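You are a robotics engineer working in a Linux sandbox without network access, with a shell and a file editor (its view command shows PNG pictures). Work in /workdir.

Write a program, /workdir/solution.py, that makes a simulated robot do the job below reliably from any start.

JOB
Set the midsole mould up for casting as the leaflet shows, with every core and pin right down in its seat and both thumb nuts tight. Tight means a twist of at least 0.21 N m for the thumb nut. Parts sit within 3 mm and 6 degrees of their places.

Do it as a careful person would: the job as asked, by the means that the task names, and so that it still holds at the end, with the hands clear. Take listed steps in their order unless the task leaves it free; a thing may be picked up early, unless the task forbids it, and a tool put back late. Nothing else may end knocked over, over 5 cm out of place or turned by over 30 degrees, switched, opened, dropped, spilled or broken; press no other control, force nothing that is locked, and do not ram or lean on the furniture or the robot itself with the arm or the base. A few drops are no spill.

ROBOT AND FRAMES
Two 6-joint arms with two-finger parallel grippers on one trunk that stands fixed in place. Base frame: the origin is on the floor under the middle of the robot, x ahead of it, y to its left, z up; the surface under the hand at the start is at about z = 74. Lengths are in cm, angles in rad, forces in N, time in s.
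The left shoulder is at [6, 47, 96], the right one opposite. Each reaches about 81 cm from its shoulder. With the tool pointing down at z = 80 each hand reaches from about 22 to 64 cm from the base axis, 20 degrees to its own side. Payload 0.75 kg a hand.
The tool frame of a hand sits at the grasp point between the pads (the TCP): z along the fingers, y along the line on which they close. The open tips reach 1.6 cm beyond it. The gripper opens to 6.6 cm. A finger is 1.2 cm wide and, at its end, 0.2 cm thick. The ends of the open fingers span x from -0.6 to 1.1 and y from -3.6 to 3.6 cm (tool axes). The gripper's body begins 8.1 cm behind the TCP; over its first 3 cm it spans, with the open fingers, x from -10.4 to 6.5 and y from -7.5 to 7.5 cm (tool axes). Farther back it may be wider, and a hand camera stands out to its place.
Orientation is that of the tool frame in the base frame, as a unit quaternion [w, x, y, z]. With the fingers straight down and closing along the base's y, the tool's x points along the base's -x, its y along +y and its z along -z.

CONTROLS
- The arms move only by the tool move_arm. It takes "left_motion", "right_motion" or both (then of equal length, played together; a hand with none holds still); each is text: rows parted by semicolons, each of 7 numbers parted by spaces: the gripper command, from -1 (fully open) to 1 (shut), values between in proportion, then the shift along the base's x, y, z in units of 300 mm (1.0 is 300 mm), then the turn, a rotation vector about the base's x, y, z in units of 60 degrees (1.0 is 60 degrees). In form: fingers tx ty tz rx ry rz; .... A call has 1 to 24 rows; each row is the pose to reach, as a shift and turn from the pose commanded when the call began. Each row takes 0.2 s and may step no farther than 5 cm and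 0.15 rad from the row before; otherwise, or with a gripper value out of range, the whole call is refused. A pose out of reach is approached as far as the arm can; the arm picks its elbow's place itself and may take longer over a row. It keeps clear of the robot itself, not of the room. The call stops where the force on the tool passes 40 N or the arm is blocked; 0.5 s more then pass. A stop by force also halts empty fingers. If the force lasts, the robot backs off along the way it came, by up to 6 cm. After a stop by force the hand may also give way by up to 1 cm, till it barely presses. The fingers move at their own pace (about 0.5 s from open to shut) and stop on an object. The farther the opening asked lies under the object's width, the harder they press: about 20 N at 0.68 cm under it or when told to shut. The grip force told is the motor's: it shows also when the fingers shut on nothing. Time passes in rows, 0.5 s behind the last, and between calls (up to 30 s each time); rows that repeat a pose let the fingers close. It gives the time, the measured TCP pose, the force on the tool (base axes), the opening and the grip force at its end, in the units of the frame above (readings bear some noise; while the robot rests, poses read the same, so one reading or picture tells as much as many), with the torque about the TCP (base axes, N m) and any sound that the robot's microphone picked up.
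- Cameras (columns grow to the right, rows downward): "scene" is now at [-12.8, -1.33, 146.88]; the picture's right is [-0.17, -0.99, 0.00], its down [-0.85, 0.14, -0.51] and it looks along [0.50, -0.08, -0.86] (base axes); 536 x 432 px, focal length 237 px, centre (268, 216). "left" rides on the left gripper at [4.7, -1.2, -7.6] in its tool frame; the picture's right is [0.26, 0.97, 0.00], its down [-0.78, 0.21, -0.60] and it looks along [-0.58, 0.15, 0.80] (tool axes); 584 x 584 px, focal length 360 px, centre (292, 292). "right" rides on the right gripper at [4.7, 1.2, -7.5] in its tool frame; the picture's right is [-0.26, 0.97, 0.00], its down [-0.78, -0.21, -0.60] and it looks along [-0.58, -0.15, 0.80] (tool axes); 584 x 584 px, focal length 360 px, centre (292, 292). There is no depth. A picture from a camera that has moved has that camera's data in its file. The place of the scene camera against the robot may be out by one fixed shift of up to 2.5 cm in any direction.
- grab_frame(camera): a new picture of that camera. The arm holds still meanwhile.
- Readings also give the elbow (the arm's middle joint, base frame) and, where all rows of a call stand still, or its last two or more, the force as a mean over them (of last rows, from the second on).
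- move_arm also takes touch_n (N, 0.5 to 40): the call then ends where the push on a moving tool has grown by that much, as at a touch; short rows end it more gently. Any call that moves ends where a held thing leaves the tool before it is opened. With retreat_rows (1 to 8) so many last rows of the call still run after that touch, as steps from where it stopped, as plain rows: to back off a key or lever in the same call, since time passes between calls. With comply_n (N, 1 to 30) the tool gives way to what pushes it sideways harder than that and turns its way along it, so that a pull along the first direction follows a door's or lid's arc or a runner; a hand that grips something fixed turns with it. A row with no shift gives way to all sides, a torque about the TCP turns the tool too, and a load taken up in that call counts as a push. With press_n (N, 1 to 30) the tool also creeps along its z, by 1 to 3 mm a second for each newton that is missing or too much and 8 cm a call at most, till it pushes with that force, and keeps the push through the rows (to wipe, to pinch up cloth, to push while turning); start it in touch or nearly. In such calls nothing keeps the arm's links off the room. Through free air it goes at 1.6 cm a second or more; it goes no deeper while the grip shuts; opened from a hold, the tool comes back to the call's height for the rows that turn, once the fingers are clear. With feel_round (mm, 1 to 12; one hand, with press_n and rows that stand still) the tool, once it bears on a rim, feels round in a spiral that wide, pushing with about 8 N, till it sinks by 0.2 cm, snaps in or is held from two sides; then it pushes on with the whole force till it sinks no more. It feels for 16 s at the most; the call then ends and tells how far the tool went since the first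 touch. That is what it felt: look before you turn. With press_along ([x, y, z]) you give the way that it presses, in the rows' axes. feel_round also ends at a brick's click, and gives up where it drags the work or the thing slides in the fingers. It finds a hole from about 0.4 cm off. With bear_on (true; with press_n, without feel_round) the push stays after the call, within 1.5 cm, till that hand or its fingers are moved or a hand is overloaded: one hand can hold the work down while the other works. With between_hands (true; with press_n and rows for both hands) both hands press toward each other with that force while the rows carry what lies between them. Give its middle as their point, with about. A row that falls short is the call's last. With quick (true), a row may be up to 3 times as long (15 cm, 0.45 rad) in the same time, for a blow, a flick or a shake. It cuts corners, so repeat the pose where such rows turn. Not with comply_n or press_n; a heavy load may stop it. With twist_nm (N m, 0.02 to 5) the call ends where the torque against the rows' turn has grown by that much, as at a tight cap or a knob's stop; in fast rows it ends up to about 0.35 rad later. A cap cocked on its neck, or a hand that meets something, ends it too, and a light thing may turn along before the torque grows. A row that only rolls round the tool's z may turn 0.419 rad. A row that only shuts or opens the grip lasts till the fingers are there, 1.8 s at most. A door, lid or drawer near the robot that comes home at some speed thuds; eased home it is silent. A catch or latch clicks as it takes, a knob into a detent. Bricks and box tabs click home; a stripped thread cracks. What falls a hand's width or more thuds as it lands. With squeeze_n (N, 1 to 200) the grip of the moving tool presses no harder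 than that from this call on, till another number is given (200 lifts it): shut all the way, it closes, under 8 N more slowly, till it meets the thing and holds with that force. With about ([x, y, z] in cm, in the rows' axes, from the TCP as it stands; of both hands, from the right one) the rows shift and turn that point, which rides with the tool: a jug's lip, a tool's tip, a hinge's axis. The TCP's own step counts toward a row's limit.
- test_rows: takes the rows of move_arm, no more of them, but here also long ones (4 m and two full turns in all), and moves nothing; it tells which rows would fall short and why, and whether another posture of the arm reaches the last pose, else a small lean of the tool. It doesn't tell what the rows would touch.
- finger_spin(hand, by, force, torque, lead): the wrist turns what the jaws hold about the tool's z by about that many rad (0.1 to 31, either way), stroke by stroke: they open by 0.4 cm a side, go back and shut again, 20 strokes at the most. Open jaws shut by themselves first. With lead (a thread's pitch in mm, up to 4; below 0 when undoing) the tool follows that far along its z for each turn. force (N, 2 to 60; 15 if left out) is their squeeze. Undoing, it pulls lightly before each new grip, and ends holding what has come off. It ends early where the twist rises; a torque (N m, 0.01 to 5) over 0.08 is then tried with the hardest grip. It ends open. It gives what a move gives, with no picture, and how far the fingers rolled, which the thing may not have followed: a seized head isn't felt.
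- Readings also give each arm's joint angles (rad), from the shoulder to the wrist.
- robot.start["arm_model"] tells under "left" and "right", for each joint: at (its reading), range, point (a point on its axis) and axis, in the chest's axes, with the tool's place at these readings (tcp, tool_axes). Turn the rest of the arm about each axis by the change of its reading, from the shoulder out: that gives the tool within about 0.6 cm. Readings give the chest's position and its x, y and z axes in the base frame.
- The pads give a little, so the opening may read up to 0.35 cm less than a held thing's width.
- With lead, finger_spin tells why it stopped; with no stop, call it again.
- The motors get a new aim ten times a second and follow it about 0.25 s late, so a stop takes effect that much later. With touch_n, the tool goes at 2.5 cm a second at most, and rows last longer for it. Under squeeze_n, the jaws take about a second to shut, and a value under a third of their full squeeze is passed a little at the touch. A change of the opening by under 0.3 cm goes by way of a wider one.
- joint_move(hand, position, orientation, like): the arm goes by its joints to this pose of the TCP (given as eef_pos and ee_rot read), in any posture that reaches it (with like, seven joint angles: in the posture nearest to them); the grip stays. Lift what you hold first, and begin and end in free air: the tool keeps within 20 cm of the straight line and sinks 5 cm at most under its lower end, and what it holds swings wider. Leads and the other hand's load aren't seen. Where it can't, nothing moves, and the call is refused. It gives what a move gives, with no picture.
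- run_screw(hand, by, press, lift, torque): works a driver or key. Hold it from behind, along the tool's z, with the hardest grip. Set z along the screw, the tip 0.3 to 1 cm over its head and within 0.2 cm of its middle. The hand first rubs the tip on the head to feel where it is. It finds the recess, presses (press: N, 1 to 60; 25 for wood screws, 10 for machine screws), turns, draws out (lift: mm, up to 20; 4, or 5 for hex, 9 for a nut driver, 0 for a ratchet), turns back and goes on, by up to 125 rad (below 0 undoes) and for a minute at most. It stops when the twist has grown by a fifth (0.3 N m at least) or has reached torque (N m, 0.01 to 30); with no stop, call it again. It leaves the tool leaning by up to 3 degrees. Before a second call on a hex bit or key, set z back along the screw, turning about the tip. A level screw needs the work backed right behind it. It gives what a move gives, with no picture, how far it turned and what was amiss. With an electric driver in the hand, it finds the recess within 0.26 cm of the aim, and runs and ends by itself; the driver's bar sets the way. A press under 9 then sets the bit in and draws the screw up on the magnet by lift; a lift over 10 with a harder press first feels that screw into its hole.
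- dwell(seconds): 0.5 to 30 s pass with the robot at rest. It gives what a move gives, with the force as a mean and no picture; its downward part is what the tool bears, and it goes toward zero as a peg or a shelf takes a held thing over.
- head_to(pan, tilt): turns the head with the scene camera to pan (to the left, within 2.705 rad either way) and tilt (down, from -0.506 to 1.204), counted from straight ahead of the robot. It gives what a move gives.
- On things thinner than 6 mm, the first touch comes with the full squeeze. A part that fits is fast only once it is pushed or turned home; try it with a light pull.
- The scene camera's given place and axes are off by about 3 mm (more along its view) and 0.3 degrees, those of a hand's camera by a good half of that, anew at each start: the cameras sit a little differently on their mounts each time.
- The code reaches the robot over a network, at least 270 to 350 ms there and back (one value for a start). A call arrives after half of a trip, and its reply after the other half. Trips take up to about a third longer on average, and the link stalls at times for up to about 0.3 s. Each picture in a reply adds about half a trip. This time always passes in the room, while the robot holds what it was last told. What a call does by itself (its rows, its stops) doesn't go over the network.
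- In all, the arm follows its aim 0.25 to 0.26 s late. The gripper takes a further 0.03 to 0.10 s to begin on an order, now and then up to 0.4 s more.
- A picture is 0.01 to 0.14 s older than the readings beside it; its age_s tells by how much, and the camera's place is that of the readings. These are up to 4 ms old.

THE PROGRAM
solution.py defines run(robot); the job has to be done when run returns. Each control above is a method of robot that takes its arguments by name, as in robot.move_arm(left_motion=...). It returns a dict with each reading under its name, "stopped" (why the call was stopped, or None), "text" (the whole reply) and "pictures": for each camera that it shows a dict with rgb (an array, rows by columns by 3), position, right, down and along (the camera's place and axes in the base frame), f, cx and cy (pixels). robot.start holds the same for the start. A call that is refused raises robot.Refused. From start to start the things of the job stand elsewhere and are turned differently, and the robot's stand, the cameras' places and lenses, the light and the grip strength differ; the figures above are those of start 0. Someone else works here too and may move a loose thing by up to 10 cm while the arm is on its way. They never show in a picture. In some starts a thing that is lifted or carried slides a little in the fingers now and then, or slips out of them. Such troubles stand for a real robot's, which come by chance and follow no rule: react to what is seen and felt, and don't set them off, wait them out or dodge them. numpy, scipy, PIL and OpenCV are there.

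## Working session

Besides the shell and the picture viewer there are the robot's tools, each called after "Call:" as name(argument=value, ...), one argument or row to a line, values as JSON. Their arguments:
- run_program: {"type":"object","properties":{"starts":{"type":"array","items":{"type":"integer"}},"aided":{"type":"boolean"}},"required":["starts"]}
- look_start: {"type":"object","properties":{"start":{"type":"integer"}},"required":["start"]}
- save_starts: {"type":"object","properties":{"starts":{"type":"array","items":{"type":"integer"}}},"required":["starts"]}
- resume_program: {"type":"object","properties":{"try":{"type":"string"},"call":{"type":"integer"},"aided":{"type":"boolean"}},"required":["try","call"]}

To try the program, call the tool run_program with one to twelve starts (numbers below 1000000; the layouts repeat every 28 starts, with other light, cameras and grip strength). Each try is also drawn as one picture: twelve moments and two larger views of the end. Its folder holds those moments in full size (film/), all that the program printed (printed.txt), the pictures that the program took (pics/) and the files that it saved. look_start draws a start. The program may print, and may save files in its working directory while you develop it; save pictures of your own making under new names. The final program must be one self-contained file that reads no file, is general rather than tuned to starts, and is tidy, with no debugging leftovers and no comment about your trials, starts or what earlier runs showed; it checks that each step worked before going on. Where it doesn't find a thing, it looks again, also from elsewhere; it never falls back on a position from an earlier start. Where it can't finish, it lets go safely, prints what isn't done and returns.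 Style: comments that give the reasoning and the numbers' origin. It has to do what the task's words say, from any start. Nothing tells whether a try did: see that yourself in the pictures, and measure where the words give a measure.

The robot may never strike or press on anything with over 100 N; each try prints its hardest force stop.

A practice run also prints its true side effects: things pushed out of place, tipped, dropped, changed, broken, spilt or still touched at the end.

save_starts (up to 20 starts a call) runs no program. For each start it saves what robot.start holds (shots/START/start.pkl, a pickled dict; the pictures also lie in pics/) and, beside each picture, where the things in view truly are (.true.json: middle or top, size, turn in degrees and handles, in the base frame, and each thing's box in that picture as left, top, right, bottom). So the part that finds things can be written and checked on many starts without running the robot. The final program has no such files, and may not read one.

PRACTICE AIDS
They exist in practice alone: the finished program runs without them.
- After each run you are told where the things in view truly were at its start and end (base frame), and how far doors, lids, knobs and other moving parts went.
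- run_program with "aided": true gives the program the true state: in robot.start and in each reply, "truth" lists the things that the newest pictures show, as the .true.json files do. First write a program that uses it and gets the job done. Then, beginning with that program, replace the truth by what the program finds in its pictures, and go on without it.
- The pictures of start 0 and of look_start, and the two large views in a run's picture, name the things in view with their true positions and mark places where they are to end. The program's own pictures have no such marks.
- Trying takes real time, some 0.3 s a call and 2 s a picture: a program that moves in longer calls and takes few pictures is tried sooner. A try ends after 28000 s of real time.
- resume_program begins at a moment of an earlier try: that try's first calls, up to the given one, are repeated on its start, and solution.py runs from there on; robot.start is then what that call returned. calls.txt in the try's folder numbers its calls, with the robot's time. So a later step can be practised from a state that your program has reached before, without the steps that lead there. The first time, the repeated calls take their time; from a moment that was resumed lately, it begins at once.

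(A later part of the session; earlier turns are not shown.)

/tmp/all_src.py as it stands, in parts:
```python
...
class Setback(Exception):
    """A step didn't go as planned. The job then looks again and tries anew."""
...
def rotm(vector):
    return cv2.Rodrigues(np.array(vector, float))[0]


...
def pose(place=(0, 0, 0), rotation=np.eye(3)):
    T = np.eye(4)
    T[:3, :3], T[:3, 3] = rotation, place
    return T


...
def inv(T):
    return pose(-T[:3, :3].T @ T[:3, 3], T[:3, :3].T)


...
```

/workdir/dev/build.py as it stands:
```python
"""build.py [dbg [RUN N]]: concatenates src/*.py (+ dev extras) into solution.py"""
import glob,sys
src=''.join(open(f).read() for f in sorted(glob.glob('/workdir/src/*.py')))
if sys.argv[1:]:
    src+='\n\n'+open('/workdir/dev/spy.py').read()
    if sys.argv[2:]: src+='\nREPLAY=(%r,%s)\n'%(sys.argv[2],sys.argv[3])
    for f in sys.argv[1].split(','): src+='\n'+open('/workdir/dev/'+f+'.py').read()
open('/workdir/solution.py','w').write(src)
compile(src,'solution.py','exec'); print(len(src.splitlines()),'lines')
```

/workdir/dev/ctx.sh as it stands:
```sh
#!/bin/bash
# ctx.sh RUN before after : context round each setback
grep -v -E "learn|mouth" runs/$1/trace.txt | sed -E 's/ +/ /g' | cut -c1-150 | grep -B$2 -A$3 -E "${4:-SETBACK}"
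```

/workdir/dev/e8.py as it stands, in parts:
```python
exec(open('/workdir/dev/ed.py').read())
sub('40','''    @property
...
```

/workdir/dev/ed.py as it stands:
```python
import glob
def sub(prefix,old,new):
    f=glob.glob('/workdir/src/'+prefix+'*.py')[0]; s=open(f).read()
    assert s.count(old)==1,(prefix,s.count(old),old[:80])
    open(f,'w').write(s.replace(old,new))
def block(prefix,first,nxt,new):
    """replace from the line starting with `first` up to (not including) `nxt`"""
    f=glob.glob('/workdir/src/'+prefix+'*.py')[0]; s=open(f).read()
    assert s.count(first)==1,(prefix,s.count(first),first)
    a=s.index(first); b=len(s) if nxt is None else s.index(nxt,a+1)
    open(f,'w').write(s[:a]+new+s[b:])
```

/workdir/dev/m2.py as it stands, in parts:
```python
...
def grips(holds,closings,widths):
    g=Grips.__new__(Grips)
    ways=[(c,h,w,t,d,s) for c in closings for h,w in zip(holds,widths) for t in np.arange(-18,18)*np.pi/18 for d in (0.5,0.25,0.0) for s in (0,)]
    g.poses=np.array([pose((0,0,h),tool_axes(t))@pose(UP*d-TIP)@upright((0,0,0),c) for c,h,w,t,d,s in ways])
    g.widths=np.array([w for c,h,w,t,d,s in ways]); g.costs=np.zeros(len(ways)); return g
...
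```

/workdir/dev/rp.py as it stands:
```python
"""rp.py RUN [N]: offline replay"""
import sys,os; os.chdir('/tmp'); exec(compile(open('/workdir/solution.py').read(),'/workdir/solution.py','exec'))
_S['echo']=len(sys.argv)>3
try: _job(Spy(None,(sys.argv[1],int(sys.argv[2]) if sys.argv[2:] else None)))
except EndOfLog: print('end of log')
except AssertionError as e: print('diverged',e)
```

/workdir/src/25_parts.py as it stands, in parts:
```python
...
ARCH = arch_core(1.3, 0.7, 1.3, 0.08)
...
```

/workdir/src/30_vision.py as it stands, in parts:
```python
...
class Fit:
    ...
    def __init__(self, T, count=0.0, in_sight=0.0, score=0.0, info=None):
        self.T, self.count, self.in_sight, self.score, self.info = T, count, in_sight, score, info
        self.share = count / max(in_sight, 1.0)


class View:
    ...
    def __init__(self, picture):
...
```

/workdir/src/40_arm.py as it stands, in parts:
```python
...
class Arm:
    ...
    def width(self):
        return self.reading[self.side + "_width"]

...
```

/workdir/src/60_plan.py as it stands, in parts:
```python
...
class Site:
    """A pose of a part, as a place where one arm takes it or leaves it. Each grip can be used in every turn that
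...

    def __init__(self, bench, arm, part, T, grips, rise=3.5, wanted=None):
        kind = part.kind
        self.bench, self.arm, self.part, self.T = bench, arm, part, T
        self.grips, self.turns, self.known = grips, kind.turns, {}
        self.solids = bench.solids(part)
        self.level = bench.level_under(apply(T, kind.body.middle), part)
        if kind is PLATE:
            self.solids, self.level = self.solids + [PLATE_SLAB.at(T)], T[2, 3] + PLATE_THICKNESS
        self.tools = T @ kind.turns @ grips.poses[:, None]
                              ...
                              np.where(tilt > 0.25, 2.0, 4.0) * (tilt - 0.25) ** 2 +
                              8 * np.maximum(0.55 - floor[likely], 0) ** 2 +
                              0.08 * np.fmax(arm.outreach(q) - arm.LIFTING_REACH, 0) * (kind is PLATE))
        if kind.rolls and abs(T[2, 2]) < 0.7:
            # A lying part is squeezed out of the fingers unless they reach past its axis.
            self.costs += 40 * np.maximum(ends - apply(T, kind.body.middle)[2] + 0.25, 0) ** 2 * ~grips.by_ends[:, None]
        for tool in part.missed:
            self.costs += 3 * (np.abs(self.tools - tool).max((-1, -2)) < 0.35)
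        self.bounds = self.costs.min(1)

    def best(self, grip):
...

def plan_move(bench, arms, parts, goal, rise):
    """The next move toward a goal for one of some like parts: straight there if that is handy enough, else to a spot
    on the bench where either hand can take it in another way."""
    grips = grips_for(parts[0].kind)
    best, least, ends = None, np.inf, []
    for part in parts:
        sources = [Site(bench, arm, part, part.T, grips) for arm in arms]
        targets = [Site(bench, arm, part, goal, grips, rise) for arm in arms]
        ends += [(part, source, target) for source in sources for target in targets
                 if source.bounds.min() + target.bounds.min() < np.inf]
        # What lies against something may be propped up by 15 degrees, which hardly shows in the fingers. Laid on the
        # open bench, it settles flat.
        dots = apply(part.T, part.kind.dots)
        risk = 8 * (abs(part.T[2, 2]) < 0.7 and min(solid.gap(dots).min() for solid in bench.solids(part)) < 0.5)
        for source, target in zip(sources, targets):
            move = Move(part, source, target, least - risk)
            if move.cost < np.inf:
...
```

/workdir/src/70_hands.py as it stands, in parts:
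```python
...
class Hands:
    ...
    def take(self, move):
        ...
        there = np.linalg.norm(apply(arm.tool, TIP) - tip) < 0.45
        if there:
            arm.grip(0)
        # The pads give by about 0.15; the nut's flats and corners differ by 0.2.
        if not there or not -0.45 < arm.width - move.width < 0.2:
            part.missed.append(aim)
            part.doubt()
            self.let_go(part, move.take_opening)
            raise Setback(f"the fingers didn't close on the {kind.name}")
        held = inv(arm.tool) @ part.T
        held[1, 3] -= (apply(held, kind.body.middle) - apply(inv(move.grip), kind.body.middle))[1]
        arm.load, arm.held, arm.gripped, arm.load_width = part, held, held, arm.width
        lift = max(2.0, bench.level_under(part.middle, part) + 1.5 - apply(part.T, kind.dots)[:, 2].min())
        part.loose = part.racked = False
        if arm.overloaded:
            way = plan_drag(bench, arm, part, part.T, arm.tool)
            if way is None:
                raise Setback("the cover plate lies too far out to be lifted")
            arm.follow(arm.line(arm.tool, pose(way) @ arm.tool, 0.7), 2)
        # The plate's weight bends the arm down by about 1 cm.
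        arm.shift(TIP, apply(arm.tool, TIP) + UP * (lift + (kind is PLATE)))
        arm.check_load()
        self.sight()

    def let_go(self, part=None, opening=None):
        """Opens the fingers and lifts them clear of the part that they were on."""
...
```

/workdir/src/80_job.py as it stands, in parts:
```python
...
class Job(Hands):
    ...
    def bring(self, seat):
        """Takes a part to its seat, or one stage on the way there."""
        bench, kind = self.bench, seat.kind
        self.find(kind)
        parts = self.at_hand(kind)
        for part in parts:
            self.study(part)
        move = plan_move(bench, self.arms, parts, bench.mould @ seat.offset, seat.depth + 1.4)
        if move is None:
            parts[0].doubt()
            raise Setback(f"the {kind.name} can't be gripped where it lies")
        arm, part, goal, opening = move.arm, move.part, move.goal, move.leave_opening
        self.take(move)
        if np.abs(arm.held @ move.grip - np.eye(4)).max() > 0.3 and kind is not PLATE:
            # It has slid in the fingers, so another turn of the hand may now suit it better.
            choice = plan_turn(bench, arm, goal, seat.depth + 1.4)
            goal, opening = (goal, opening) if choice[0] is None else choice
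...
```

```bash
cd /workdir && cp -r src old/src033 && for r in runs/02[89]_* runs/03*; do grep -A8 -E "TAKE arch" $r/trace.txt | grep -E " shut " | awk '{printf "%s/%s ", $4, $5}'; done; echo; cat > dev/e9.py <<'E'
exec(open('/workdir/dev/ed.py').read())
sub('70','''            raise Setback(f"the fingers didn't close on the {kind.name}")
        held =''','''            raise Setback(f"the fingers didn't close on the {kind.name}")
        if kind is ARCH and arm.width < ARCH.width - 0.165:
            # On its side it looks much the same, but is 0.1 narrower. On its flat faces the pads give by only 0.115.
            middle = pose(kind.body.middle)
            part.T = part.T @ middle @ pose(rotation=rotm((np.pi / 2, 0, 0))) @ inv(middle)
            self.let_go(part, move.take_opening)
            raise Setback("the arch core lies on its side")
        held =''')
sub('60','''    def __init__(self, bench, arm, part, T, grips, rise=3.5, wanted=None):''','''    def __init__(self, bench, arm, part, T, grips, rise=3.5, wanted=None, shunned=False):''')
sub('60','''        self.bounds = self.costs.min(1)
''','''        self.costs += 20 * np.reshape(shunned, (-1, 1))
        self.bounds = self.costs.min(1)
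''')
sub('60','''def plan_move(bench, arms, parts, goal, rise):
    """The next move toward a goal for one of some like parts: straight there if that is handy enough, else to a spot
    on the bench where either hand can take it in another way."""
''','''def plan_move(bench, arms, parts, goal, rise, gauge):
    """The next move toward a goal for one of some like parts: straight there if that is handy enough, else to a spot
    on the bench where either hand can take it in another way. With gauge, the last grip should be across its width."""
''')
sub('60','''        targets = [Site(bench, arm, part, goal, grips, rise) for arm in arms]
''','''        shunned = gauge & (grips.widths > part.kind.width + 0.1)
        targets = [Site(bench, arm, part, goal, grips, rise, shunned=shunned) for arm in arms]
''')
sub('80','''        move = plan_move(bench, self.arms, parts, bench.mould @ seat.offset, seat.depth + 1.4)
''','''        # After a mishap the arch core may have rolled over, and only its width between the fingers tells that.
        gauge = kind is ARCH and seat.tries > 1
        move = plan_move(bench, self.arms, parts, bench.mould @ seat.offset, seat.depth + 1.4, gauge)
''')
E
python3 dev/e9.py; python3 dev/build.py dbg; python3 dev/rp.py 033_start326 34 v | tail -8 | cut -c1-150; python3 dev/build.py dbg 033_start326 34
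```

```text
1.29/20.2 1.3/21.2 1.29/33.0 1.29/30.3 1.3/32.5 1.29/23.1 1.27/32.3 1.27/32.4 1.29/33.3 1.3/33.1 2.5/31.1 2.49/32.9 1.31/22.0 1.29/32.9 1.27/32.5 1.3/24.0 2.48/24.4 1.28/33.0 2.5/23.4 1.3/23.8 1.29/23.0 1.28/23.8 1.3/29.6 1.3/23.6 1.28/33.1 1.27/27.1 2.5/28.5 1.28/28.2 1.28/29.9 2.49/30.0 1.28/33.2 1.28/32.7 2.5/31.7 1.29/32.9 2.5/27.8 1.29/21.0 1.28/33.1 1.28/30.5 1.3/31.4 1.3/24.2 2.5/22.4 2.46/32.9 1.28/33.3 1.29/28.0 1.29/25.9 1.2/25.9 2.48/31.9 1.3/29.9 1.27/33.0 1.3/31.8 1.3/22.5 
2630 lines
  27     0    new ball core [ 33.2 -27.   74. ] yaw 93 lean 0 TRUE [31.5, -27.5, 75.1] y-78 t0
  27     0 TAKE arch core right cost 1.1 tilt0.17 az0.95 st0.2 | tilt0.17 az1.56 st0.1 tip [0.  0.  0.9] 
  29     0    learn r mould 0.69/86 innov [-0.4 -0.1 -0.3] rest [-0.3 -0.  -0.2]
  29     0    measure arch core True 0.68/41 moved [-1.  -0.6 -0. ] at [ 41.5 -24.   74. ] yaw 54.0+-17.2 TRUE [39.8, -24.5, 74.7] y54 t90
  33    89    settle [ 0.5 -0.9  2.1] -> [-0.9 -0.6 -1. ] 3 F [-4.3 -2.4  0.8]
  34    91    shut 1.2 25.9
calls 34 cpu 12 setbacks 1
end of log
2632 lines
```

Call:
resume_program(
  try="033_start326",
  call=34,
  aided=true,
)

```text
start 326: the program ran to its end; ended at 2188 s after 921 calls; force stops 0; side effects: none; picture: runs/034_start326/film.png
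truly, at the start (base frame, cm): core pin middle [46.8, -32.2, 76.0], turned -90.0 degrees; core pin middle [51.2, -32.2, 76.0], turned -90.0 degrees; core pin middle [46.8, -36.0, 76.0], turned -90.0 degrees; core pin middle [51.2, -36.0, 76.0], turned -90.0 degrees; sprue bush middle [60.2, -26.2, 75.1], turned -18.0 degrees; guide pin middle [51.2, -39.8, 77.0], turned -90.0 degrees; guide pin middle [46.8, -43.6, 77.0], turned -90.0 degrees; guide pin middle [51.2, -43.6, 77.0], turned -90.0 degrees; heel core middle [37.2, -18.5, 75.1], turned -100.0 degrees; ball core middle [31.5, -27.5, 75.1], turned -78.0 degrees; arch core middle [31.6, -34.9, 74.6], turned -110.0 degrees; cover plate middle [32.4, 1.6, 75.6], turned -91.0 degrees; thumb nut middle [32.6, 21.0, 74.7], turned 107.0 degrees; thumb nut middle [42.0, 13.0, 74.7], turned -1.0 degrees; leaflet middle [70.3, -0.1, 87.3], turned -86.0 degrees
truly, at the end (base frame, cm): core pin middle [51.1, -11.7, 78.2], turned -91.0 degrees; core pin middle [50.3, -2.0, 78.2], turned 4.0 degrees; core pin middle [46.1, -7.6, 78.2], turned -21.0 degrees; core pin middle [46.6, -2.0, 78.2], turned 12.0 degrees; core pin middle [46.2, -11.7, 78.2], turned -73.0 degrees; core pin middle [50.7, -7.6, 78.2], turned 17.0 degrees; guide pin middle [44.6, -15.3, 78.2], turned -41.0 degrees; cover plate middle [48.6, -7.1, 79.4], turned -90.0 degrees; thumb nut middle [48.5, -18.6, 79.3], turned -74.0 degrees; thumb nut middle [48.5, 4.6, 79.3], turned 20.0 degrees; right outsole middle [52.5, 66.5, 75.5], turned -93.0 degrees
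stopped in row 17 (right hand): the held thing left the tool; the commanded pose is now the measured one
the arch core lies on its side
the thumb nut doesn't go in
calls 955 cpu 110 setbacks 3
```

```bash
cd /workdir; python3 dev/endchk.py 034; grep -E "arch|SETBACK|recover| lay|shut" runs/034_start326/trace.txt | sed -E 's/ +/ /g' | cut -c1-150 | sed -n 9,34p; echo; bash dev/ctx.sh 034_start326 22 14 "SETBACK.*nut"
```

```text
034_start326 956 all seated
 27 0 new arch core [ 41.6 -24. 74. ] yaw 54 lean 0 TRUE [39.8, -24.5, 74.7] y54 t90
 27 0 TAKE arch core right cost 1.1 tilt0.17 az0.95 st0.2 | tilt0.17 az1.56 st0.1 tip [0. 0. 0.9] 
 29 0 measure arch core True 0.68/41 moved [-1. -0.6 -0. ] at [ 41.5 -24. 74. ] yaw 54.0+-17.2 TRUE [39.8, -24.5, 74.7] y54 t90
 34 91 shut 1.2 25.9
 36 115 SETBACK in take : the arch core lies on its side
 36 115 recover
 38 119 TAKE arch core right cost 28.6 tilt-0.52 az-0.63 st0.1 | tilt1.05 az-0.01 st1.0 tip [0. 0. 1.1] 
 40 0 measure arch core True 0.61/50 moved [ 1.2 1.1 -0.1] at [ 41.1 -23.5 74.6] yaw -125.5+-17.2 TRUE [39.9, -24.3, 74.7] y55 t90
 43 132 shut 2.48 26.3
 55 168 sink arch core True 6
 58 0 height arch core -0.2 1.00/54 yaw -0.7 TRUE [48.3, -5.6, 77.0] y90 t0
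 72 207 shut 2.65 26.1
 106 285 shut 2.05 25.5
 144 359 shut 1.06 25.5
 169 408 shut 1.06 26.5
 201 493 shut 1.06 25.9
 226 546 shut 1.38 26.3
 270 642 shut 2.9 26.5
 291 693 shut 2.85 26.2
 296 708 shut 2.71 26.2
 304 721 shut 2.9 26.3
 311 738 shut 2.92 26.8
 316 752 shut 2.9 25.6
 322 768 shut 2.74 25.6
 330 787 shut 2.74 25.9
 338 799 shut 2.9 26.0

 582 1338 push [1.6 0.8 2.6] goal z 79.56 F [ 0.3 -0.2 4.6] w 2.69 TRUE [48.7, -18.7, 80.6] y105 t3
 583 1342 circle [2.3 1.1 3.1] goal z 79.51 F [-4.8 -2.2 2. ] w 2.69 TRUE [48.7, -18.7, 80.6] y105 t3
 584 1346 circle [2.6 0.5 3. ] goal z 79.51 F [-7.2 -4.5 3.8] w 2.69 TRUE [48.8, -18.8, 80.6] y105 t2
 585 1350 circle [ 0.4 -0.9 3. ] goal z 79.51 F [ 4.1 2. -3. ] w 2.69 TRUE [48.6, -19.0, 80.6] y105 t1
 586 1355 circle [2.1 0.3 2.8] goal z 79.51 F [6.5 3.8 0.9] w 2.69 TRUE [48.7, -18.8, 80.6] y105 t1
 586 1355 sink thumb nut False 5
 588 0 load 0.95/75 vs grip [-0.1 0. -0.1] lean 0.7 yaw 80.3 TRUE [48.7, -18.8, 81.7] y104 t1
 593 1366 settle [1.5 2. 2.9] -> [ 0.6 -0. 0. ] 4 F [ 4.8 2.5 -2.3]
 594 1368 push [2.1 1. 2.2] goal z 79.55 F [ 1.6 1.2 10.9] w 2.69 TRUE [48.8, -18.7, 80.6] y105 t2
 595 1372 circle [2.2 1.6 3.2] goal z 79.47 F [-6.8 -2.5 1.3] w 2.69 TRUE [48.7, -18.7, 80.6] y105 t2
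 596 1376 circle [2.1 1.1 3.7] goal z 79.47 F [-0.3 -1.1 1.6] w 2.69 TRUE [48.7, -18.8, 80.6] y105 t2
 597 1381 circle [ 1.1 -0. 3.2] goal z 79.47 F [ 2.4 1.4 -2.7] w 2.69 TRUE [48.6, -18.8, 80.6] y105 t1
 598 1386 circle [2.2 0. 3.1] goal z 79.47 F [ 3.8 3.3 -1.8] w 2.69 TRUE [48.7, -18.8, 80.6] y105 t1
 598 1386 sink thumb nut False 5
 600 0 load 0.98/77 vs grip [-0.1 0. -0.2] lean 0.7 yaw 80.3 TRUE [48.8, -18.7, 81.6] y104 t0
 604 1395 settle [0.5 2. 2.2] -> [-0.3 0.2 2.2] 3 F [ 5.2 4. -3.5]
 605 1397 push [1.4 1.6 2.3] goal z 79.56 F [1.9 1.4 8.7] w 2.69 TRUE [48.7, -18.6, 80.6] y105 t2
 606 1401 circle [1.8 1.9 3.2] goal z 79.49 F [-2.6 -0.4 1.4] w 2.69 TRUE [48.7, -18.7, 80.6] y105 t2
 607 1406 circle [0.9 0.9 2.8] goal z 79.49 F [2.7 1.8 3.3] w 2.69 TRUE [48.6, -18.7, 80.5] y105 t2
 608 1410 circle [ 1. -0.9 3.3] goal z 79.48 F [ 5.2 3.3 -2.8] w 2.69 TRUE [48.6, -18.9, 80.6] y104 t1
 609 1415 circle [2.6 0.3 3.3] goal z 79.48 F [4.1 1.9 0. ] w 2.69 TRUE [48.8, -18.8, 80.6] y104 t2
 609 1415 sink thumb nut False 5
 610 1416 SETBACK in insert : the thumb nut doesn't go in
 610 1416 recover
 611 1419 rack_up
 611 1419 lay
 614 0 load 0.97/75 vs grip [ 0.1 0. -0.4] lean 2.0 yaw -45.9 TRUE [34.3, -26.3, 76.9] y-22 t2
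 616 0 load 0.98/78 vs grip [ 0.1 0. -0.4] lean 0.7 yaw -45.7 TRUE [34.5, -26.2, 76.8] y-22 t0
 617 1434 push [ 2.8 -0.9 3.4] goal z 73.65 F [-5.1 -0.7 24.4] w 2.69 TRUE [34.6, -26.4, 74.8] y-21 t0
 621 1441 TAKE thumb nut right cost 0.6 tilt0.17 az1.95 st0.3 | tilt0.17 az0.58 st0.0 tip [0.1 0. 0.7] 
 624 0 measure thumb nut True 0.99/92 moved [-0.4 0.1 0.8] at [ 36.2 -25.9 74.1] yaw 111.5+-5.7 TRUE [34.6, -26.4, 74.7] y-21 t0
 629 1458 settle [-1. -0.3 -2.2] -> [-0.6 -0.1 0.5] 4 F [1. 0.9 1.7]
 630 1460 shut 2.92 25.9
 632 0 load 0.98/85 vs grip [0. 0.1 0. ] lean 1.7 yaw 111.6 TRUE [34.4, -26.5, 76.8] y-21 t2
 632 0 insert at [11.6 0. 1.6]
 634 0 load 0.96/83 vs grip [0.1 0. 0.2] lean 1.4 yaw 78.8 TRUE [48.5, -19.0, 81.5] y-54 t1
 637 1473 settle [ 1.3 3.1 -0.6] -> [-0.1 0.3 0.1] 2 F [-2.4 -0.4 -2.1]
```

```bash
cd /workdir && python3 dev/build.py && python3 dev/unused.py && awk 'length > 120' solution.py | wc -l && grep -n -E "open\(|pickle|import |truth" solution.py && cp solution.py old/final035.py && cp -r src old/src035
```

```text
2503 lines
[('_', 673)]
undefined []
0
5:from contextlib import suppress
6:from itertools import product
8:import cv2
9:import numpy as np
10:from scipy.interpolate import CubicSpline
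11:from scipy.spatial import ConvexHull
12:from scipy.spatial.transform import Rotation
```

Call:
run_program(
  starts=[500,501,502,503,504,505,506,507,508,509,510,511],
)

```text
start 500: the program ran to its end; ended at 1576 s after 681 calls; force stops 0; side effects: none; picture: runs/035_start500/film.png
truly, at the start (base frame, cm): core pin middle [41.8, -28.4, 76.0], turned -90.0 degrees; core pin middle [46.2, -28.4, 76.0], turned -90.0 degrees; core pin middle [41.8, -32.2, 76.0], turned -90.0 degrees; core pin middle [46.2, -32.2, 76.0], turned -90.0 degrees; core pin middle [41.8, -36.0, 76.0], turned -90.0 degrees; core pin middle [46.2, -36.0, 76.0], turned -90.0 degrees; sprue bush middle [30.7, -47.9, 75.1], turned 124.0 degrees; guide pin middle [46.2, -39.8, 77.0], turned -90.0 degrees; guide pin middle [41.8, -43.6, 77.0], turned -90.0 degrees; guide pin middle [46.2, -43.6, 77.0], turned -90.0 degrees; heel core middle [31.5, -8.1, 75.1], turned -99.0 degrees; ball core middle [29.1, -27.1, 75.1], turned -65.0 degrees; arch core middle [34.6, -42.4, 74.6], turned -69.0 degrees; cover plate middle [28.4, 9.2, 75.6], turned -85.0 degrees; thumb nut middle [51.9, 14.6, 74.7], turned 161.0 degrees; thumb nut middle [49.6, 22.6, 74.7], turned 149.0 degrees
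truly, at the end (base frame, cm): core pin middle [46.1, -11.7, 78.2], turned -79.0 degrees; core pin middle [45.4, -2.0, 78.2], turned 2.0 degrees; core pin middle [41.1, -7.6, 78.2], turned -15.0 degrees; core pin middle [45.7, -7.6, 78.2], turned -11.0 degrees; core pin middle [41.2, -11.7, 78.2], turned -32.0 degrees; core pin middle [41.6, -2.0, 78.2], turned 2.0 degrees; sprue bush middle [43.9, -13.6, 79.0], turned -131.0 degrees; guide pin middle [39.7, -15.1, 78.2], turned -12.0 degrees; heel core middle [43.5, -1.8, 77.5], turned -90.0 degrees; ball core middle [43.5, -9.9, 77.5], turned -89.0 degrees; cover plate middle [43.6, -7.0, 79.4], turned -90.0 degrees; thumb nut middle [43.5, 4.6, 79.3], turned 156.0 degrees; thumb nut middle [43.5, -18.6, 79.3], turned 125.0 degrees; right outsole middle [47.5, 66.5, 75.5], turned -93.0 degrees

start 501: the program ran to its end; ended at 1731 s after 748 calls; force stops 0; side effects: none; picture: runs/035_start501/film.png
truly, at the start (base frame, cm): core pin middle [41.8, -28.4, 76.0], turned -90.0 degrees; core pin middle [46.2, -28.4, 76.0], turned -90.0 degrees; core pin middle [41.8, -32.2, 76.0], turned -90.0 degrees; core pin middle [46.2, -32.2, 76.0], turned -90.0 degrees; core pin middle [41.8, -36.0, 76.0], turned -90.0 degrees; core pin middle [46.2, -36.0, 76.0], turned -90.0 degrees; sprue bush middle [56.2, -41.5, 75.1], turned 6.0 degrees; guide pin middle [46.2, -39.8, 77.0], turned -90.0 degrees; guide pin middle [41.8, -43.6, 77.0], turned -90.0 degrees; guide pin middle [46.2, -43.6, 77.0], turned -90.0 degrees; heel core middle [33.2, -29.2, 75.1], turned 57.0 degrees; ball core middle [32.8, -22.6, 75.1], turned -93.0 degrees; arch core middle [34.7, -34.3, 74.6], turned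 -59.0 degrees; cover plate middle [28.3, 0.3, 75.6], turned -88.0 degrees; thumb nut middle [43.6, 23.5, 74.7], turned 23.0 degrees; thumb nut middle [56.9, 21.4, 74.7], turned 6.0 degrees
truly, at the end (base frame, cm): core pin middle [45.3, -2.0, 78.2], turned -55.0 degrees; core pin middle [45.7, -7.5, 78.2], turned -12.0 degrees; sprue bush middle [43.9, -13.5, 79.0], turned -8.0 degrees; guide pin middle [39.6, -15.2, 78.2], turned -75.0 degrees; guide pin middle [39.6, 0.8, 78.2], turned -45.0 degrees; heel core middle [43.5, -1.8, 77.5], turned 91.0 degrees; ball core middle [43.5, -9.9, 77.5], turned -90.0 degrees; cover plate middle [43.6, -6.9, 79.4], turned -90.0 degrees; thumb nut middle [43.5, 4.6, 79.3], turned 44.0 degrees; thumb nut middle [43.5, -18.6, 79.3], turned -51.0 degrees; right outsole middle [47.5, 66.5, 75.5], turned -93.0 degrees

start 502: the program ran to its end; ended at 2377 s after 1044 calls; force stops 0; side effects: none; picture: runs/035_start502/film.png
truly, at the start (base frame, cm): core pin middle [51.8, -33.4, 76.0], turned -90.0 degrees; core pin middle [56.2, -33.4, 76.0], turned -90.0 degrees; core pin middle [51.8, -37.2, 76.0], turned -90.0 degrees; core pin middle [56.2, -37.2, 76.0], turned -90.0 degrees; core pin middle [51.8, -41.0, 76.0], turned -90.0 degrees; core pin middle [56.2, -41.0, 76.0], turned -90.0 degrees; sprue bush middle [31.3, -40.9, 75.1], turned 51.0 degrees; guide pin middle [56.2, -44.8, 77.0], turned -90.0 degrees; guide pin middle [51.8, -48.6, 77.0], turned -90.0 degrees; guide pin middle [56.2, -48.6, 77.0], turned -90.0 degrees; heel core middle [39.4, -29.8, 75.1], turned 3.0 degrees; ball core middle [42.8, -21.6, 75.1], turned 71.0 degrees; arch core middle [37.0, -42.6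, 74.6], turned -63.0 degrees; cover plate middle [39.4, -4.2, 75.6], turned -93.0 degrees; thumb nut middle [53.1, 16.4, 74.7], turned -160.0 degrees; thumb nut middle [56.8, 24.3, 74.7], turned 74.0 degrees
truly, at the end (base frame, cm): cover plate middle [53.5, -12.0, 79.4], turned -90.0 degrees; thumb nut middle [53.5, -23.6, 79.3], turned 132.0 degrees; thumb nut middle [53.5, -0.4, 79.3], turned 33.0 degrees
the cover plate doesn't show in the fingers

start 503: the program ran to its end; ended at 1961 s after 816 calls; force stops 0; side effects: none; picture: runs/035_start503/film.png
truly, at the start (base frame, cm): core pin middle [45.7, -25.0, 74.6], turned 125.0 degrees; core pin middle [51.2, -28.4, 76.0], turned -90.0 degrees; core pin middle [46.8, -32.2, 76.0], turned -90.0 degrees; core pin middle [51.2, -32.2, 76.0], turned -90.0 degrees; core pin middle [46.8, -36.0, 76.0], turned -90.0 degrees; core pin middle [51.2, -36.0, 76.0], turned -90.0 degrees; sprue bush middle [38.0, -44.7, 75.1], turned -37.0 degrees; guide pin middle [51.2, -39.8, 77.0], turned -90.0 degrees; guide pin middle [46.8, -43.6, 77.0], turned -90.0 degrees; guide pin middle [51.2, -43.6, 77.0], turned -90.0 degrees; heel core middle [31.7, -21.6, 75.1], turned -47.0 degrees; ball core middle [39.7, -28.4, 75.1], turned -77.0 degrees; arch core middle [30.6, -30.2, 74.6], turned -60.0 degrees; cover plate middle [34.5, 0.0, 75.6], turned -89.0 degrees; thumb nut middle [46.1, 17.0, 74.7], turned -82.0 degrees; thumb nut middle [67.5, 18.6, 74.7], turned -151.0 degrees
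truly, at the end (base frame, cm): heel core middle [48.5, -1.9, 77.5], turned -90.0 degrees; ball core middle [48.5, -9.9, 77.5], turned -89.0 degrees; cover plate middle [48.6, -7.1, 79.4], turned -90.0 degrees; thumb nut middle [48.5, 4.6, 79.3], turned -68.0 degrees; thumb nut middle [48.5, -18.6, 79.3], turned -162.0 degrees; right outsole middle [52.5, 66.5, 75.5], turned -93.0 degrees
the arch core isn't where it was

start 504: the program ran to its end; ended at 1856 s after 795 calls; force stops 0; side effects: none; picture: runs/035_start504/film.png
truly, at the start (base frame, cm): core pin middle [46.8, -28.4, 76.0], turned -90.0 degrees; core pin middle [51.2, -28.4, 76.0], turned -90.0 degrees; core pin middle [46.8, -32.2, 76.0], turned -90.0 degrees; core pin middle [51.2, -32.2, 76.0], turned -90.0 degrees; core pin middle [46.8, -36.0, 76.0], turned -90.0 degrees; core pin middle [51.2, -36.0, 76.0], turned -90.0 degrees; sprue bush middle [40.3, -30.7, 75.1], turned -110.0 degrees; guide pin middle [51.2, -39.8, 77.0], turned -90.0 degrees; guide pin middle [46.8, -43.6, 77.0], turned -90.0 degrees; guide pin middle [51.2, -43.6, 77.0], turned -90.0 degrees; heel core middle [32.1, -17.1, 75.1], turned -75.0 degrees; ball core middle [29.8, -25.6, 75.1], turned 146.0 degrees; arch core middle [33.1, -33.8, 74.6], turned -19.0 degrees; cover plate middle [34.4, 0.7, 75.6], turned -92.0 degrees; thumb nut middle [42.1, 20.4, 74.7], turned 68.0 degrees; thumb nut middle [54.2, 16.9, 74.7], turned 123.0 degrees
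truly, at the end (base frame, cm): core pin middle [51.1, -11.8, 78.2], turned -81.0 degrees; core pin middle [50.3, -2.0, 78.2], turned -55.0 degrees; core pin middle [46.6, -2.1, 78.2], turned -18.0 degrees; core pin middle [50.7, -7.7, 78.2], turned -44.0 degrees; sprue bush middle [48.9, -13.8, 79.0], turned 163.0 degrees; guide pin middle [44.6, 0.8, 78.2], turned -76.0 degrees; guide pin middle [44.6, -15.3, 78.2], turned -78.0 degrees; heel core middle [48.5, -1.8, 77.5], turned -91.0 degrees; ball core middle [48.5, -9.9, 77.5], turned -89.0 degrees; cover plate middle [48.6, -7.1, 79.4], turned -90.0 degrees; thumb nut middle [48.5, -18.6, 79.3], turned 19.0 degrees; thumb nut middle [48.5, 4.6, 79.3], turned 134.0 degrees; right outsole middle [52.5, 66.5, 75.5], turned -93.0 degrees
stopped in row 9 (right hand): the held thing left the tool; the commanded pose is now the measured one

start 505: the program ran to its end; ended at 1770 s after 747 calls; force stops 0; side effects: none; picture: runs/035_start505/film.png
truly, at the start (base frame, cm): core pin middle [46.8, -28.4, 76.0], turned -90.0 degrees; core pin middle [51.2, -28.4, 76.0], turned -90.0 degrees; core pin middle [46.8, -32.2, 76.0], turned -90.0 degrees; core pin middle [51.2, -32.2, 76.0], turned -90.0 degrees; core pin middle [46.8, -36.0, 76.0], turned -90.0 degrees; core pin middle [51.2, -36.0, 76.0], turned -90.0 degrees; sprue bush middle [30.2, -37.0, 75.1], turned 133.0 degrees; guide pin middle [51.2, -39.8, 77.0], turned -90.0 degrees; guide pin middle [46.8, -43.6, 77.0], turned -90.0 degrees; guide pin middle [51.2, -43.6, 77.0], turned -90.0 degrees; heel core middle [30.6, -18.5, 75.1], turned 8.0 degrees; ball core middle [39.1, -26.3, 75.1], turned -87.0 degrees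; arch core middle [35.6, -35.2, 74.6], turned -161.0 degrees; cover plate middle [33.2, 5.2, 75.6], turned -88.0 degrees; thumb nut middle [37.5, 27.8, 74.7], turned -121.0 degrees; leaflet middle [70.0, -9.7, 87.3], turned -79.0 degrees
truly, at the end (base frame, cm): core pin middle [51.1, -11.8, 78.2], turned -85.0 degrees; core pin middle [50.3, -2.1, 78.2], turned -52.0 degrees; core pin middle [46.6, -2.1, 78.2], turned -44.0 degrees; core pin middle [50.7, -7.7, 78.2], turned -45.0 degrees; guide pin middle [44.6, 0.7, 78.2], turned -78.0 degrees; guide pin middle [44.6, -15.3, 78.2], turned -71.0 degrees; heel core middle [48.5, -1.8, 77.5], turned -90.0 degrees; ball core middle [48.5, -9.9, 77.5], turned -90.0 degrees; cover plate middle [48.6, -7.1, 79.4], turned -90.0 degrees; thumb nut middle [48.5, -18.6, 79.3], turned 115.0 degrees; thumb nut middle [48.5, 4.6, 79.3], turned -131.0 degrees; right outsole middle [52.5, 66.5, 75.5], turned -93.0 degrees

start 506: the program ran to its end; ended at 1675 s after 746 calls; force stops 0; side effects: none; picture: runs/035_start506/film.png
truly, at the start (base frame, cm): core pin middle [46.8, -28.4, 76.0], turned -90.0 degrees; core pin middle [51.2, -28.4, 76.0], turned -90.0 degrees; core pin middle [46.8, -32.2, 76.0], turned -90.0 degrees; core pin middle [51.2, -32.2, 76.0], turned -90.0 degrees; core pin middle [46.8, -36.0, 76.0], turned -90.0 degrees; core pin middle [51.2, -36.0, 76.0], turned -90.0 degrees; sprue bush middle [35.1, -17.3, 75.1], turned 50.0 degrees; guide pin middle [51.2, -39.8, 77.0], turned -90.0 degrees; guide pin middle [46.8, -43.6, 77.0], turned -90.0 degrees; guide pin middle [51.2, -43.6, 77.0], turned -90.0 degrees; heel core middle [30.7, -23.5, 75.1], turned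 157.0 degrees; ball core middle [42.5, -31.2, 75.1], turned -109.0 degrees; arch core middle [36.9, -26.5, 74.6], turned -91.0 degrees; cover plate middle [33.0, 0.1, 75.6], turned -85.0 degrees; thumb nut middle [38.7, 23.5, 74.7], turned -148.0 degrees; thumb nut middle [52.4, 18.2, 74.7], turned 93.0 degrees
truly, at the end (base frame, cm): core pin middle [46.2, -11.8, 78.2], turned -67.0 degrees; core pin middle [50.3, -2.1, 78.2], turned -64.0 degrees; core pin middle [46.1, -7.7, 78.2], turned -39.0 degrees; core pin middle [50.7, -7.6, 78.2], turned -17.0 degrees; core pin middle [51.1, -11.8, 78.2], turned -65.0 degrees; core pin middle [46.6, -2.1, 78.2], turned -13.0 degrees; sprue bush middle [48.9, -13.7, 79.0], turned 6.0 degrees; guide pin middle [44.6, -15.3, 78.2], turned -49.0 degrees; ball core middle [48.4, -10.0, 77.5], turned -90.0 degrees; cover plate middle [48.6, -7.1, 79.4], turned -90.0 degrees; thumb nut middle [48.5, 4.6, 79.3], turned -179.0 degrees; thumb nut middle [48.5, -18.6, 79.3], turned 62.0 degrees; right outsole middle [52.5, 66.5, 75.5], turned -93.0 degrees

start 507: the program ran to its end; ended at 1758 s after 788 calls; force stops 0; side effects: none; picture: runs/035_start507/film.png
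truly, at the start (base frame, cm): core pin middle [46.8, -28.4, 76.0], turned -90.0 degrees; core pin middle [51.2, -28.4, 76.0], turned -90.0 degrees; core pin middle [46.8, -32.2, 76.0], turned -90.0 degrees; core pin middle [51.2, -32.2, 76.0], turned -90.0 degrees; core pin middle [46.8, -36.0, 76.0], turned -90.0 degrees; core pin middle [51.2, -36.0, 76.0], turned -90.0 degrees; sprue bush middle [40.5, -30.8, 75.1], turned -175.0 degrees; guide pin middle [51.2, -39.8, 77.0], turned -90.0 degrees; guide pin middle [46.8, -43.6, 77.0], turned -90.0 degrees; guide pin middle [51.2, -43.6, 77.0], turned -90.0 degrees; heel core middle [35.1, -23.4, 75.1], turned -94.0 degrees; ball core middle [33.0, -32.3, 75.1], turned -104.0 degrees; arch core middle [28.1, -24.0, 74.6], turned -92.0 degrees; cover plate middle [35.6, 7.1, 75.6], turned 81.0 degrees; thumb nut middle [48.8, 26.5, 74.7], turned 88.0 degrees; thumb nut middle [48.7, 15.8, 74.7], turned 178.0 degrees
truly, at the end (base frame, cm): core pin middle [46.2, -11.8, 78.2], turned -78.0 degrees; core pin middle [50.3, -2.0, 78.2], turned -64.0 degrees; core pin middle [46.1, -7.7, 78.2], turned -44.0 degrees; core pin middle [50.7, -7.7, 78.2], turned -22.0 degrees; core pin middle [51.0, -11.8, 78.2], turned -69.0 degrees; core pin middle [46.6, -2.0, 78.2], turned -25.0 degrees; sprue bush middle [48.9, -13.7, 79.0], turned 158.0 degrees; guide pin middle [44.6, -15.3, 78.2], turned -39.0 degrees; ball core middle [48.6, -9.9, 77.5], turned -89.0 degrees; cover plate middle [48.6, -7.1, 79.4], turned -90.0 degrees; thumb nut middle [48.5, -18.6, 79.3], turned 35.0 degrees; thumb nut middle [48.5, 4.6, 79.3], turned -158.0 degrees; right outsole middle [52.5, 66.5, 75.5], turned -93.0 degrees

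start 508: the program ran to its end; ended at 1936 s after 822 calls; force stops 0; side effects: none; picture: runs/035_start508/film.png
truly, at the start (base frame, cm): core pin middle [46.8, -28.4, 76.0], turned -90.0 degrees; core pin middle [51.2, -28.4, 76.0], turned -90.0 degrees; core pin middle [46.8, -32.2, 76.0], turned -90.0 degrees; core pin middle [51.2, -32.2, 76.0], turned -90.0 degrees; core pin middle [46.8, -36.0, 76.0], turned -90.0 degrees; core pin middle [51.2, -36.0, 76.0], turned -90.0 degrees; guide pin middle [51.2, -39.8, 77.0], turned -90.0 degrees; guide pin middle [46.8, -43.6, 77.0], turned -90.0 degrees; guide pin middle [51.2, -43.6, 77.0], turned -90.0 degrees; heel core middle [37.7, -24.0, 75.1], turned -116.0 degrees; ball core middle [30.1, -26.9, 75.1], turned 153.0 degrees; arch core middle [41.0, -42.0, 74.6], turned -54.0 degrees; cover plate middle [33.5, 8.2, 75.6], turned 85.0 degrees; thumb nut middle [46.4, 15.4, 74.7], turned 11.0 degrees; thumb nut middle [59.5, 15.8, 74.7], turned -18.0 degrees; leaflet middle [69.2, -14.4, 87.3], turned -92.0 degrees
truly, at the end (base frame, cm): core pin middle [46.2, -11.8, 78.2], turned -66.0 degrees; core pin middle [50.4, -2.1, 78.2], turned 6.0 degrees; core pin middle [46.1, -7.7, 78.2], turned -37.0 degrees; core pin middle [46.6, -2.0, 78.2], turned -1.0 degrees; core pin middle [51.1, -11.8, 78.2], turned -64.0 degrees; core pin middle [50.7, -7.6, 78.2], turned 9.0 degrees; sprue bush middle [48.9, -13.7, 79.0], turned -99.0 degrees; guide pin middle [44.6, -15.2, 78.2], turned -51.0 degrees; heel core middle [48.5, -1.7, 77.5], turned 90.0 degrees; ball core middle [48.6, -9.9, 77.5], turned -89.0 degrees; cover plate middle [48.6, -7.1, 79.4], turned -90.0 degrees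; thumb nut middle [48.5, 4.6, 79.3], turned 20.0 degrees; thumb nut middle [48.5, -18.6, 79.3], turned -68.0 degrees; right outsole middle [52.5, 66.5, 75.5], turned -93.0 degrees

start 509: the program ran to its end; ended at 2029 s after 866 calls; force stops 0; side effects: none; picture: runs/035_start509/film.png
truly, at the start (base frame, cm): core pin middle [51.8, -28.4, 76.0], turned -90.0 degrees; core pin middle [56.2, -28.4, 76.0], turned -90.0 degrees; core pin middle [51.8, -32.2, 76.0], turned -90.0 degrees; core pin middle [56.2, -32.2, 76.0], turned -90.0 degrees; core pin middle [51.8, -36.0, 76.0], turned -90.0 degrees; core pin middle [56.2, -36.0, 76.0], turned -90.0 degrees; guide pin middle [56.2, -39.8, 77.0], turned -90.0 degrees; guide pin middle [51.8, -43.6, 77.0], turned -90.0 degrees; guide pin middle [56.2, -43.6, 77.0], turned -90.0 degrees; heel core middle [44.4, -31.9, 75.1], turned -162.0 degrees; ball core middle [41.4, -23.2, 75.1], turned 4.0 degrees; arch core middle [45.6, -27.6, 74.6], turned -1.0 degrees; cover plate middle [38.3, -0.6, 75.6], turned -91.0 degrees; thumb nut middle [58.0, 11.6, 74.7], turned 27.0 degrees; thumb nut middle [57.0, 20.4, 74.7], turned 16.0 degrees
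truly, at the end (base frame, cm): core pin middle [56.1, -11.6, 78.2], turned -70.0 degrees; core pin middle [55.3, -2.0, 78.2], turned -88.0 degrees; core pin middle [51.2, -11.7, 78.2], turned -67.0 degrees; core pin middle [55.7, -7.6, 78.2], turned -56.0 degrees; core pin middle [51.1, -7.6, 78.2], turned -35.0 degrees; core pin middle [51.6, -2.0, 78.2], turned -28.0 degrees; guide pin middle [49.6, -15.2, 78.2], turned -67.0 degrees; ball core middle [53.5, -9.9, 77.5], turned 90.0 degrees; cover plate middle [53.6, -7.0, 79.4], turned -90.0 degrees; thumb nut middle [53.5, 4.6, 79.3], turned 50.0 degrees; thumb nut middle [53.5, -18.6, 79.3], turned -25.0 degrees

start 510: the program ran to its end; ended at 1723 s after 750 calls; force stops 0; side effects: none; picture: runs/035_start510/film.png
truly, at the start (base frame, cm): core pin middle [46.8, -28.4, 76.0], turned -90.0 degrees; core pin middle [51.2, -28.4, 76.0], turned -90.0 degrees; core pin middle [46.8, -32.2, 76.0], turned -90.0 degrees; core pin middle [51.2, -32.2, 76.0], turned -90.0 degrees; core pin middle [46.8, -36.0, 76.0], turned -90.0 degrees; core pin middle [51.2, -36.0, 76.0], turned -90.0 degrees; sprue bush middle [55.0, -46.4, 75.1], turned 42.0 degrees; guide pin middle [51.2, -39.8, 77.0], turned -90.0 degrees; guide pin middle [46.8, -43.6, 77.0], turned -90.0 degrees; guide pin middle [51.2, -43.6, 77.0], turned -90.0 degrees; heel core middle [35.5, -14.9, 75.1], turned -137.0 degrees; ball core middle [39.2, -26.7, 75.1], turned -169.0 degrees; arch core middle [33.7, -32.1, 74.6], turned -62.0 degrees; cover plate middle [32.7, 1.6, 75.6], turned -91.0 degrees; thumb nut middle [51.3, 16.3, 74.7], turned 102.0 degrees; thumb nut middle [58.5, 22.2, 74.7], turned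 -55.0 degrees
truly, at the end (base frame, cm): core pin middle [46.2, -11.8, 78.2], turned -67.0 degrees; core pin middle [50.3, -2.1, 78.2], turned 2.0 degrees; core pin middle [46.6, -2.1, 78.2], turned -12.0 degrees; core pin middle [50.7, -7.6, 78.2], turned -13.0 degrees; guide pin middle [44.6, -15.2, 78.2], turned -49.0 degrees; guide pin middle [44.7, 0.8, 78.2], turned -19.0 degrees; heel core middle [48.6, -1.8, 77.5], turned -90.0 degrees; ball core middle [48.4, -9.9, 77.5], turned -89.0 degrees; cover plate middle [48.6, -7.1, 79.4], turned -90.0 degrees; thumb nut middle [48.5, 4.6, 79.3], turned 110.0 degrees; thumb nut middle [48.5, -18.6, 79.3], turned -88.0 degrees; right outsole middle [52.5, 66.5, 75.5], turned -93.0 degrees

start 511: the program ran to its end; ended at 1831 s after 799 calls; force stops 0; side effects: none; picture: runs/035_start511/film.png
truly, at the start (base frame, cm): core pin middle [46.8, -28.4, 76.0], turned -90.0 degrees; core pin middle [51.2, -28.4, 76.0], turned -90.0 degrees; core pin middle [46.8, -32.2, 76.0], turned -90.0 degrees; core pin middle [51.2, -32.2, 76.0], turned -90.0 degrees; core pin middle [46.8, -36.0, 76.0], turned -90.0 degrees; core pin middle [51.2, -36.0, 76.0], turned -90.0 degrees; sprue bush middle [35.9, -35.8, 75.1], turned -176.0 degrees; guide pin middle [51.2, -39.8, 77.0], turned -90.0 degrees; guide pin middle [46.8, -43.6, 77.0], turned -90.0 degrees; guide pin middle [51.2, -43.6, 77.0], turned -90.0 degrees; heel core middle [29.6, -22.8, 75.1], turned -71.0 degrees; ball core middle [38.9, -27.2, 75.1], turned -101.0 degrees; arch core middle [29.6, -34.6, 74.6], turned -57.0 degrees; cover plate middle [32.5, 2.3, 75.6], turned -91.0 degrees; thumb nut middle [42.0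, 13.4, 74.7], turned -127.0 degrees; thumb nut middle [51.0, 18.2, 74.7], turned -74.0 degrees
truly, at the end (base frame, cm): sprue bush middle [48.9, -13.7, 79.0], turned -122.0 degrees; guide pin middle [52.5, 0.8, 78.2], turned -14.0 degrees; guide pin middle [44.6, 0.8, 78.2], turned -17.0 degrees; heel core middle [48.5, -1.8, 77.5], turned -91.0 degrees; ball core middle [48.4, -9.9, 77.5], turned -89.0 degrees; cover plate middle [48.6, -7.1, 79.4], turned -90.0 degrees; thumb nut middle [48.5, -18.6, 79.3], turned -47.0 degrees; thumb nut middle [48.5, 4.6, 79.3], turned -66.0 degrees; right outsole middle [52.5, 66.5, 75.5], turned -93.0 degrees
the thumb nut isn't where it was
the thumb nut isn't where it was
the thumb nut isn't where it was
```

View /workdir/runs/035_start502/film.png

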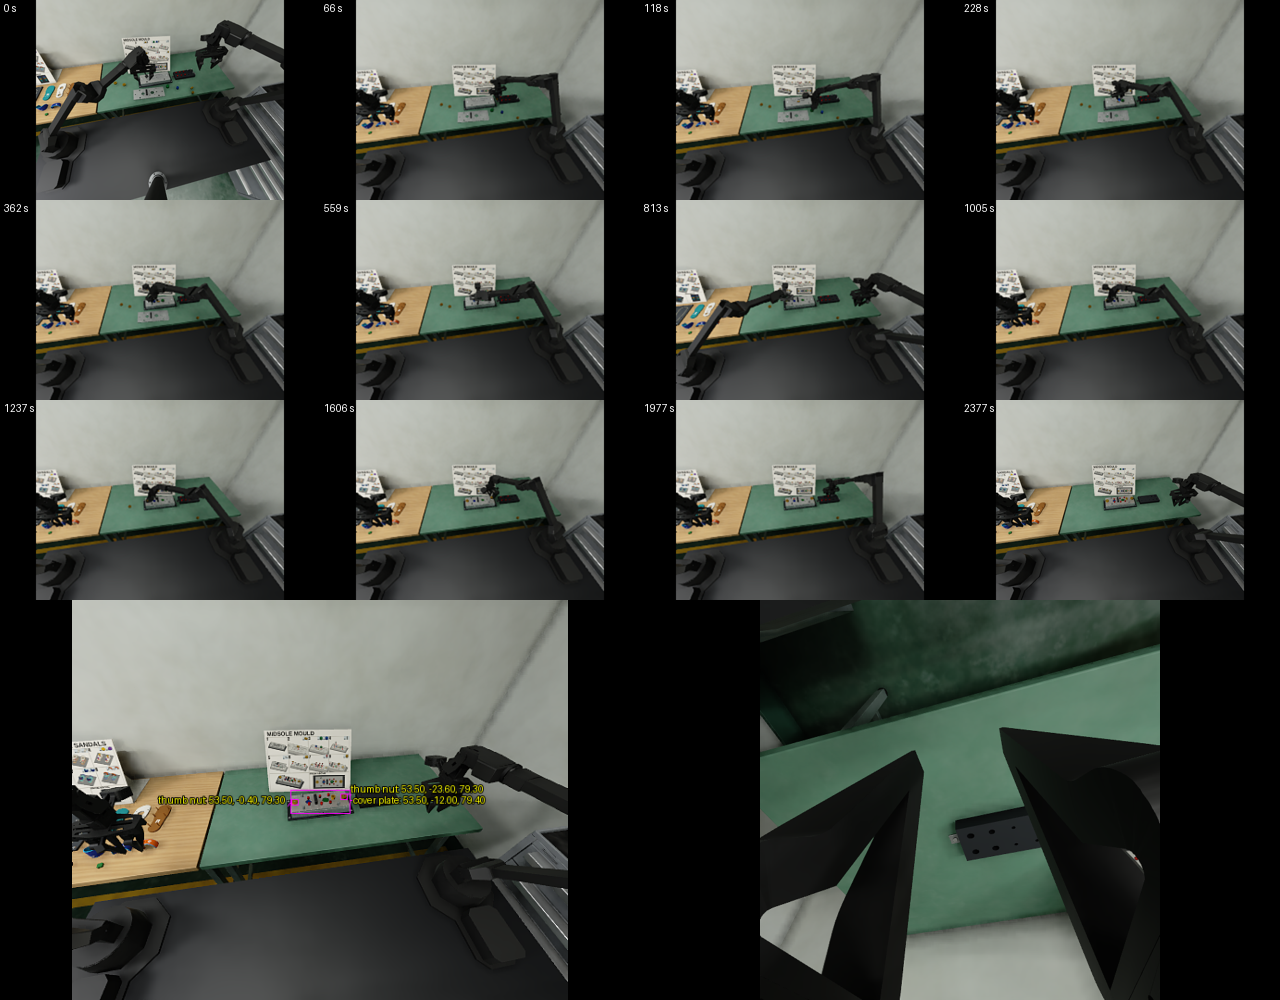

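```bash
cd /workdir; ls runs/035_start502 runs/035_start502/film; ls runs/035_start502/pics | wc -l; ls runs/035_start502/pics | tail -6; ls runs/035_start502/pics | head -6
```

```text
runs/035_start502:
calls.txt
film
film.png
pics
printed.txt
solution.py

runs/035_start502/film:
00_0s.png
01_66s.png
02_118s.png
03_228s.png
04_362s.png
05_559s.png
06_813s.png
07_1005s.png
08_1237s.png
09_1606s.png
10_1977s.png
11_2377s.png
292
977_right.json
977_right.png
991_right.json
991_right.png
993_right.json
993_right.png
000_left.json
000_left.png
000_right.json
000_right.png
000_scene.json
000_scene.png
```

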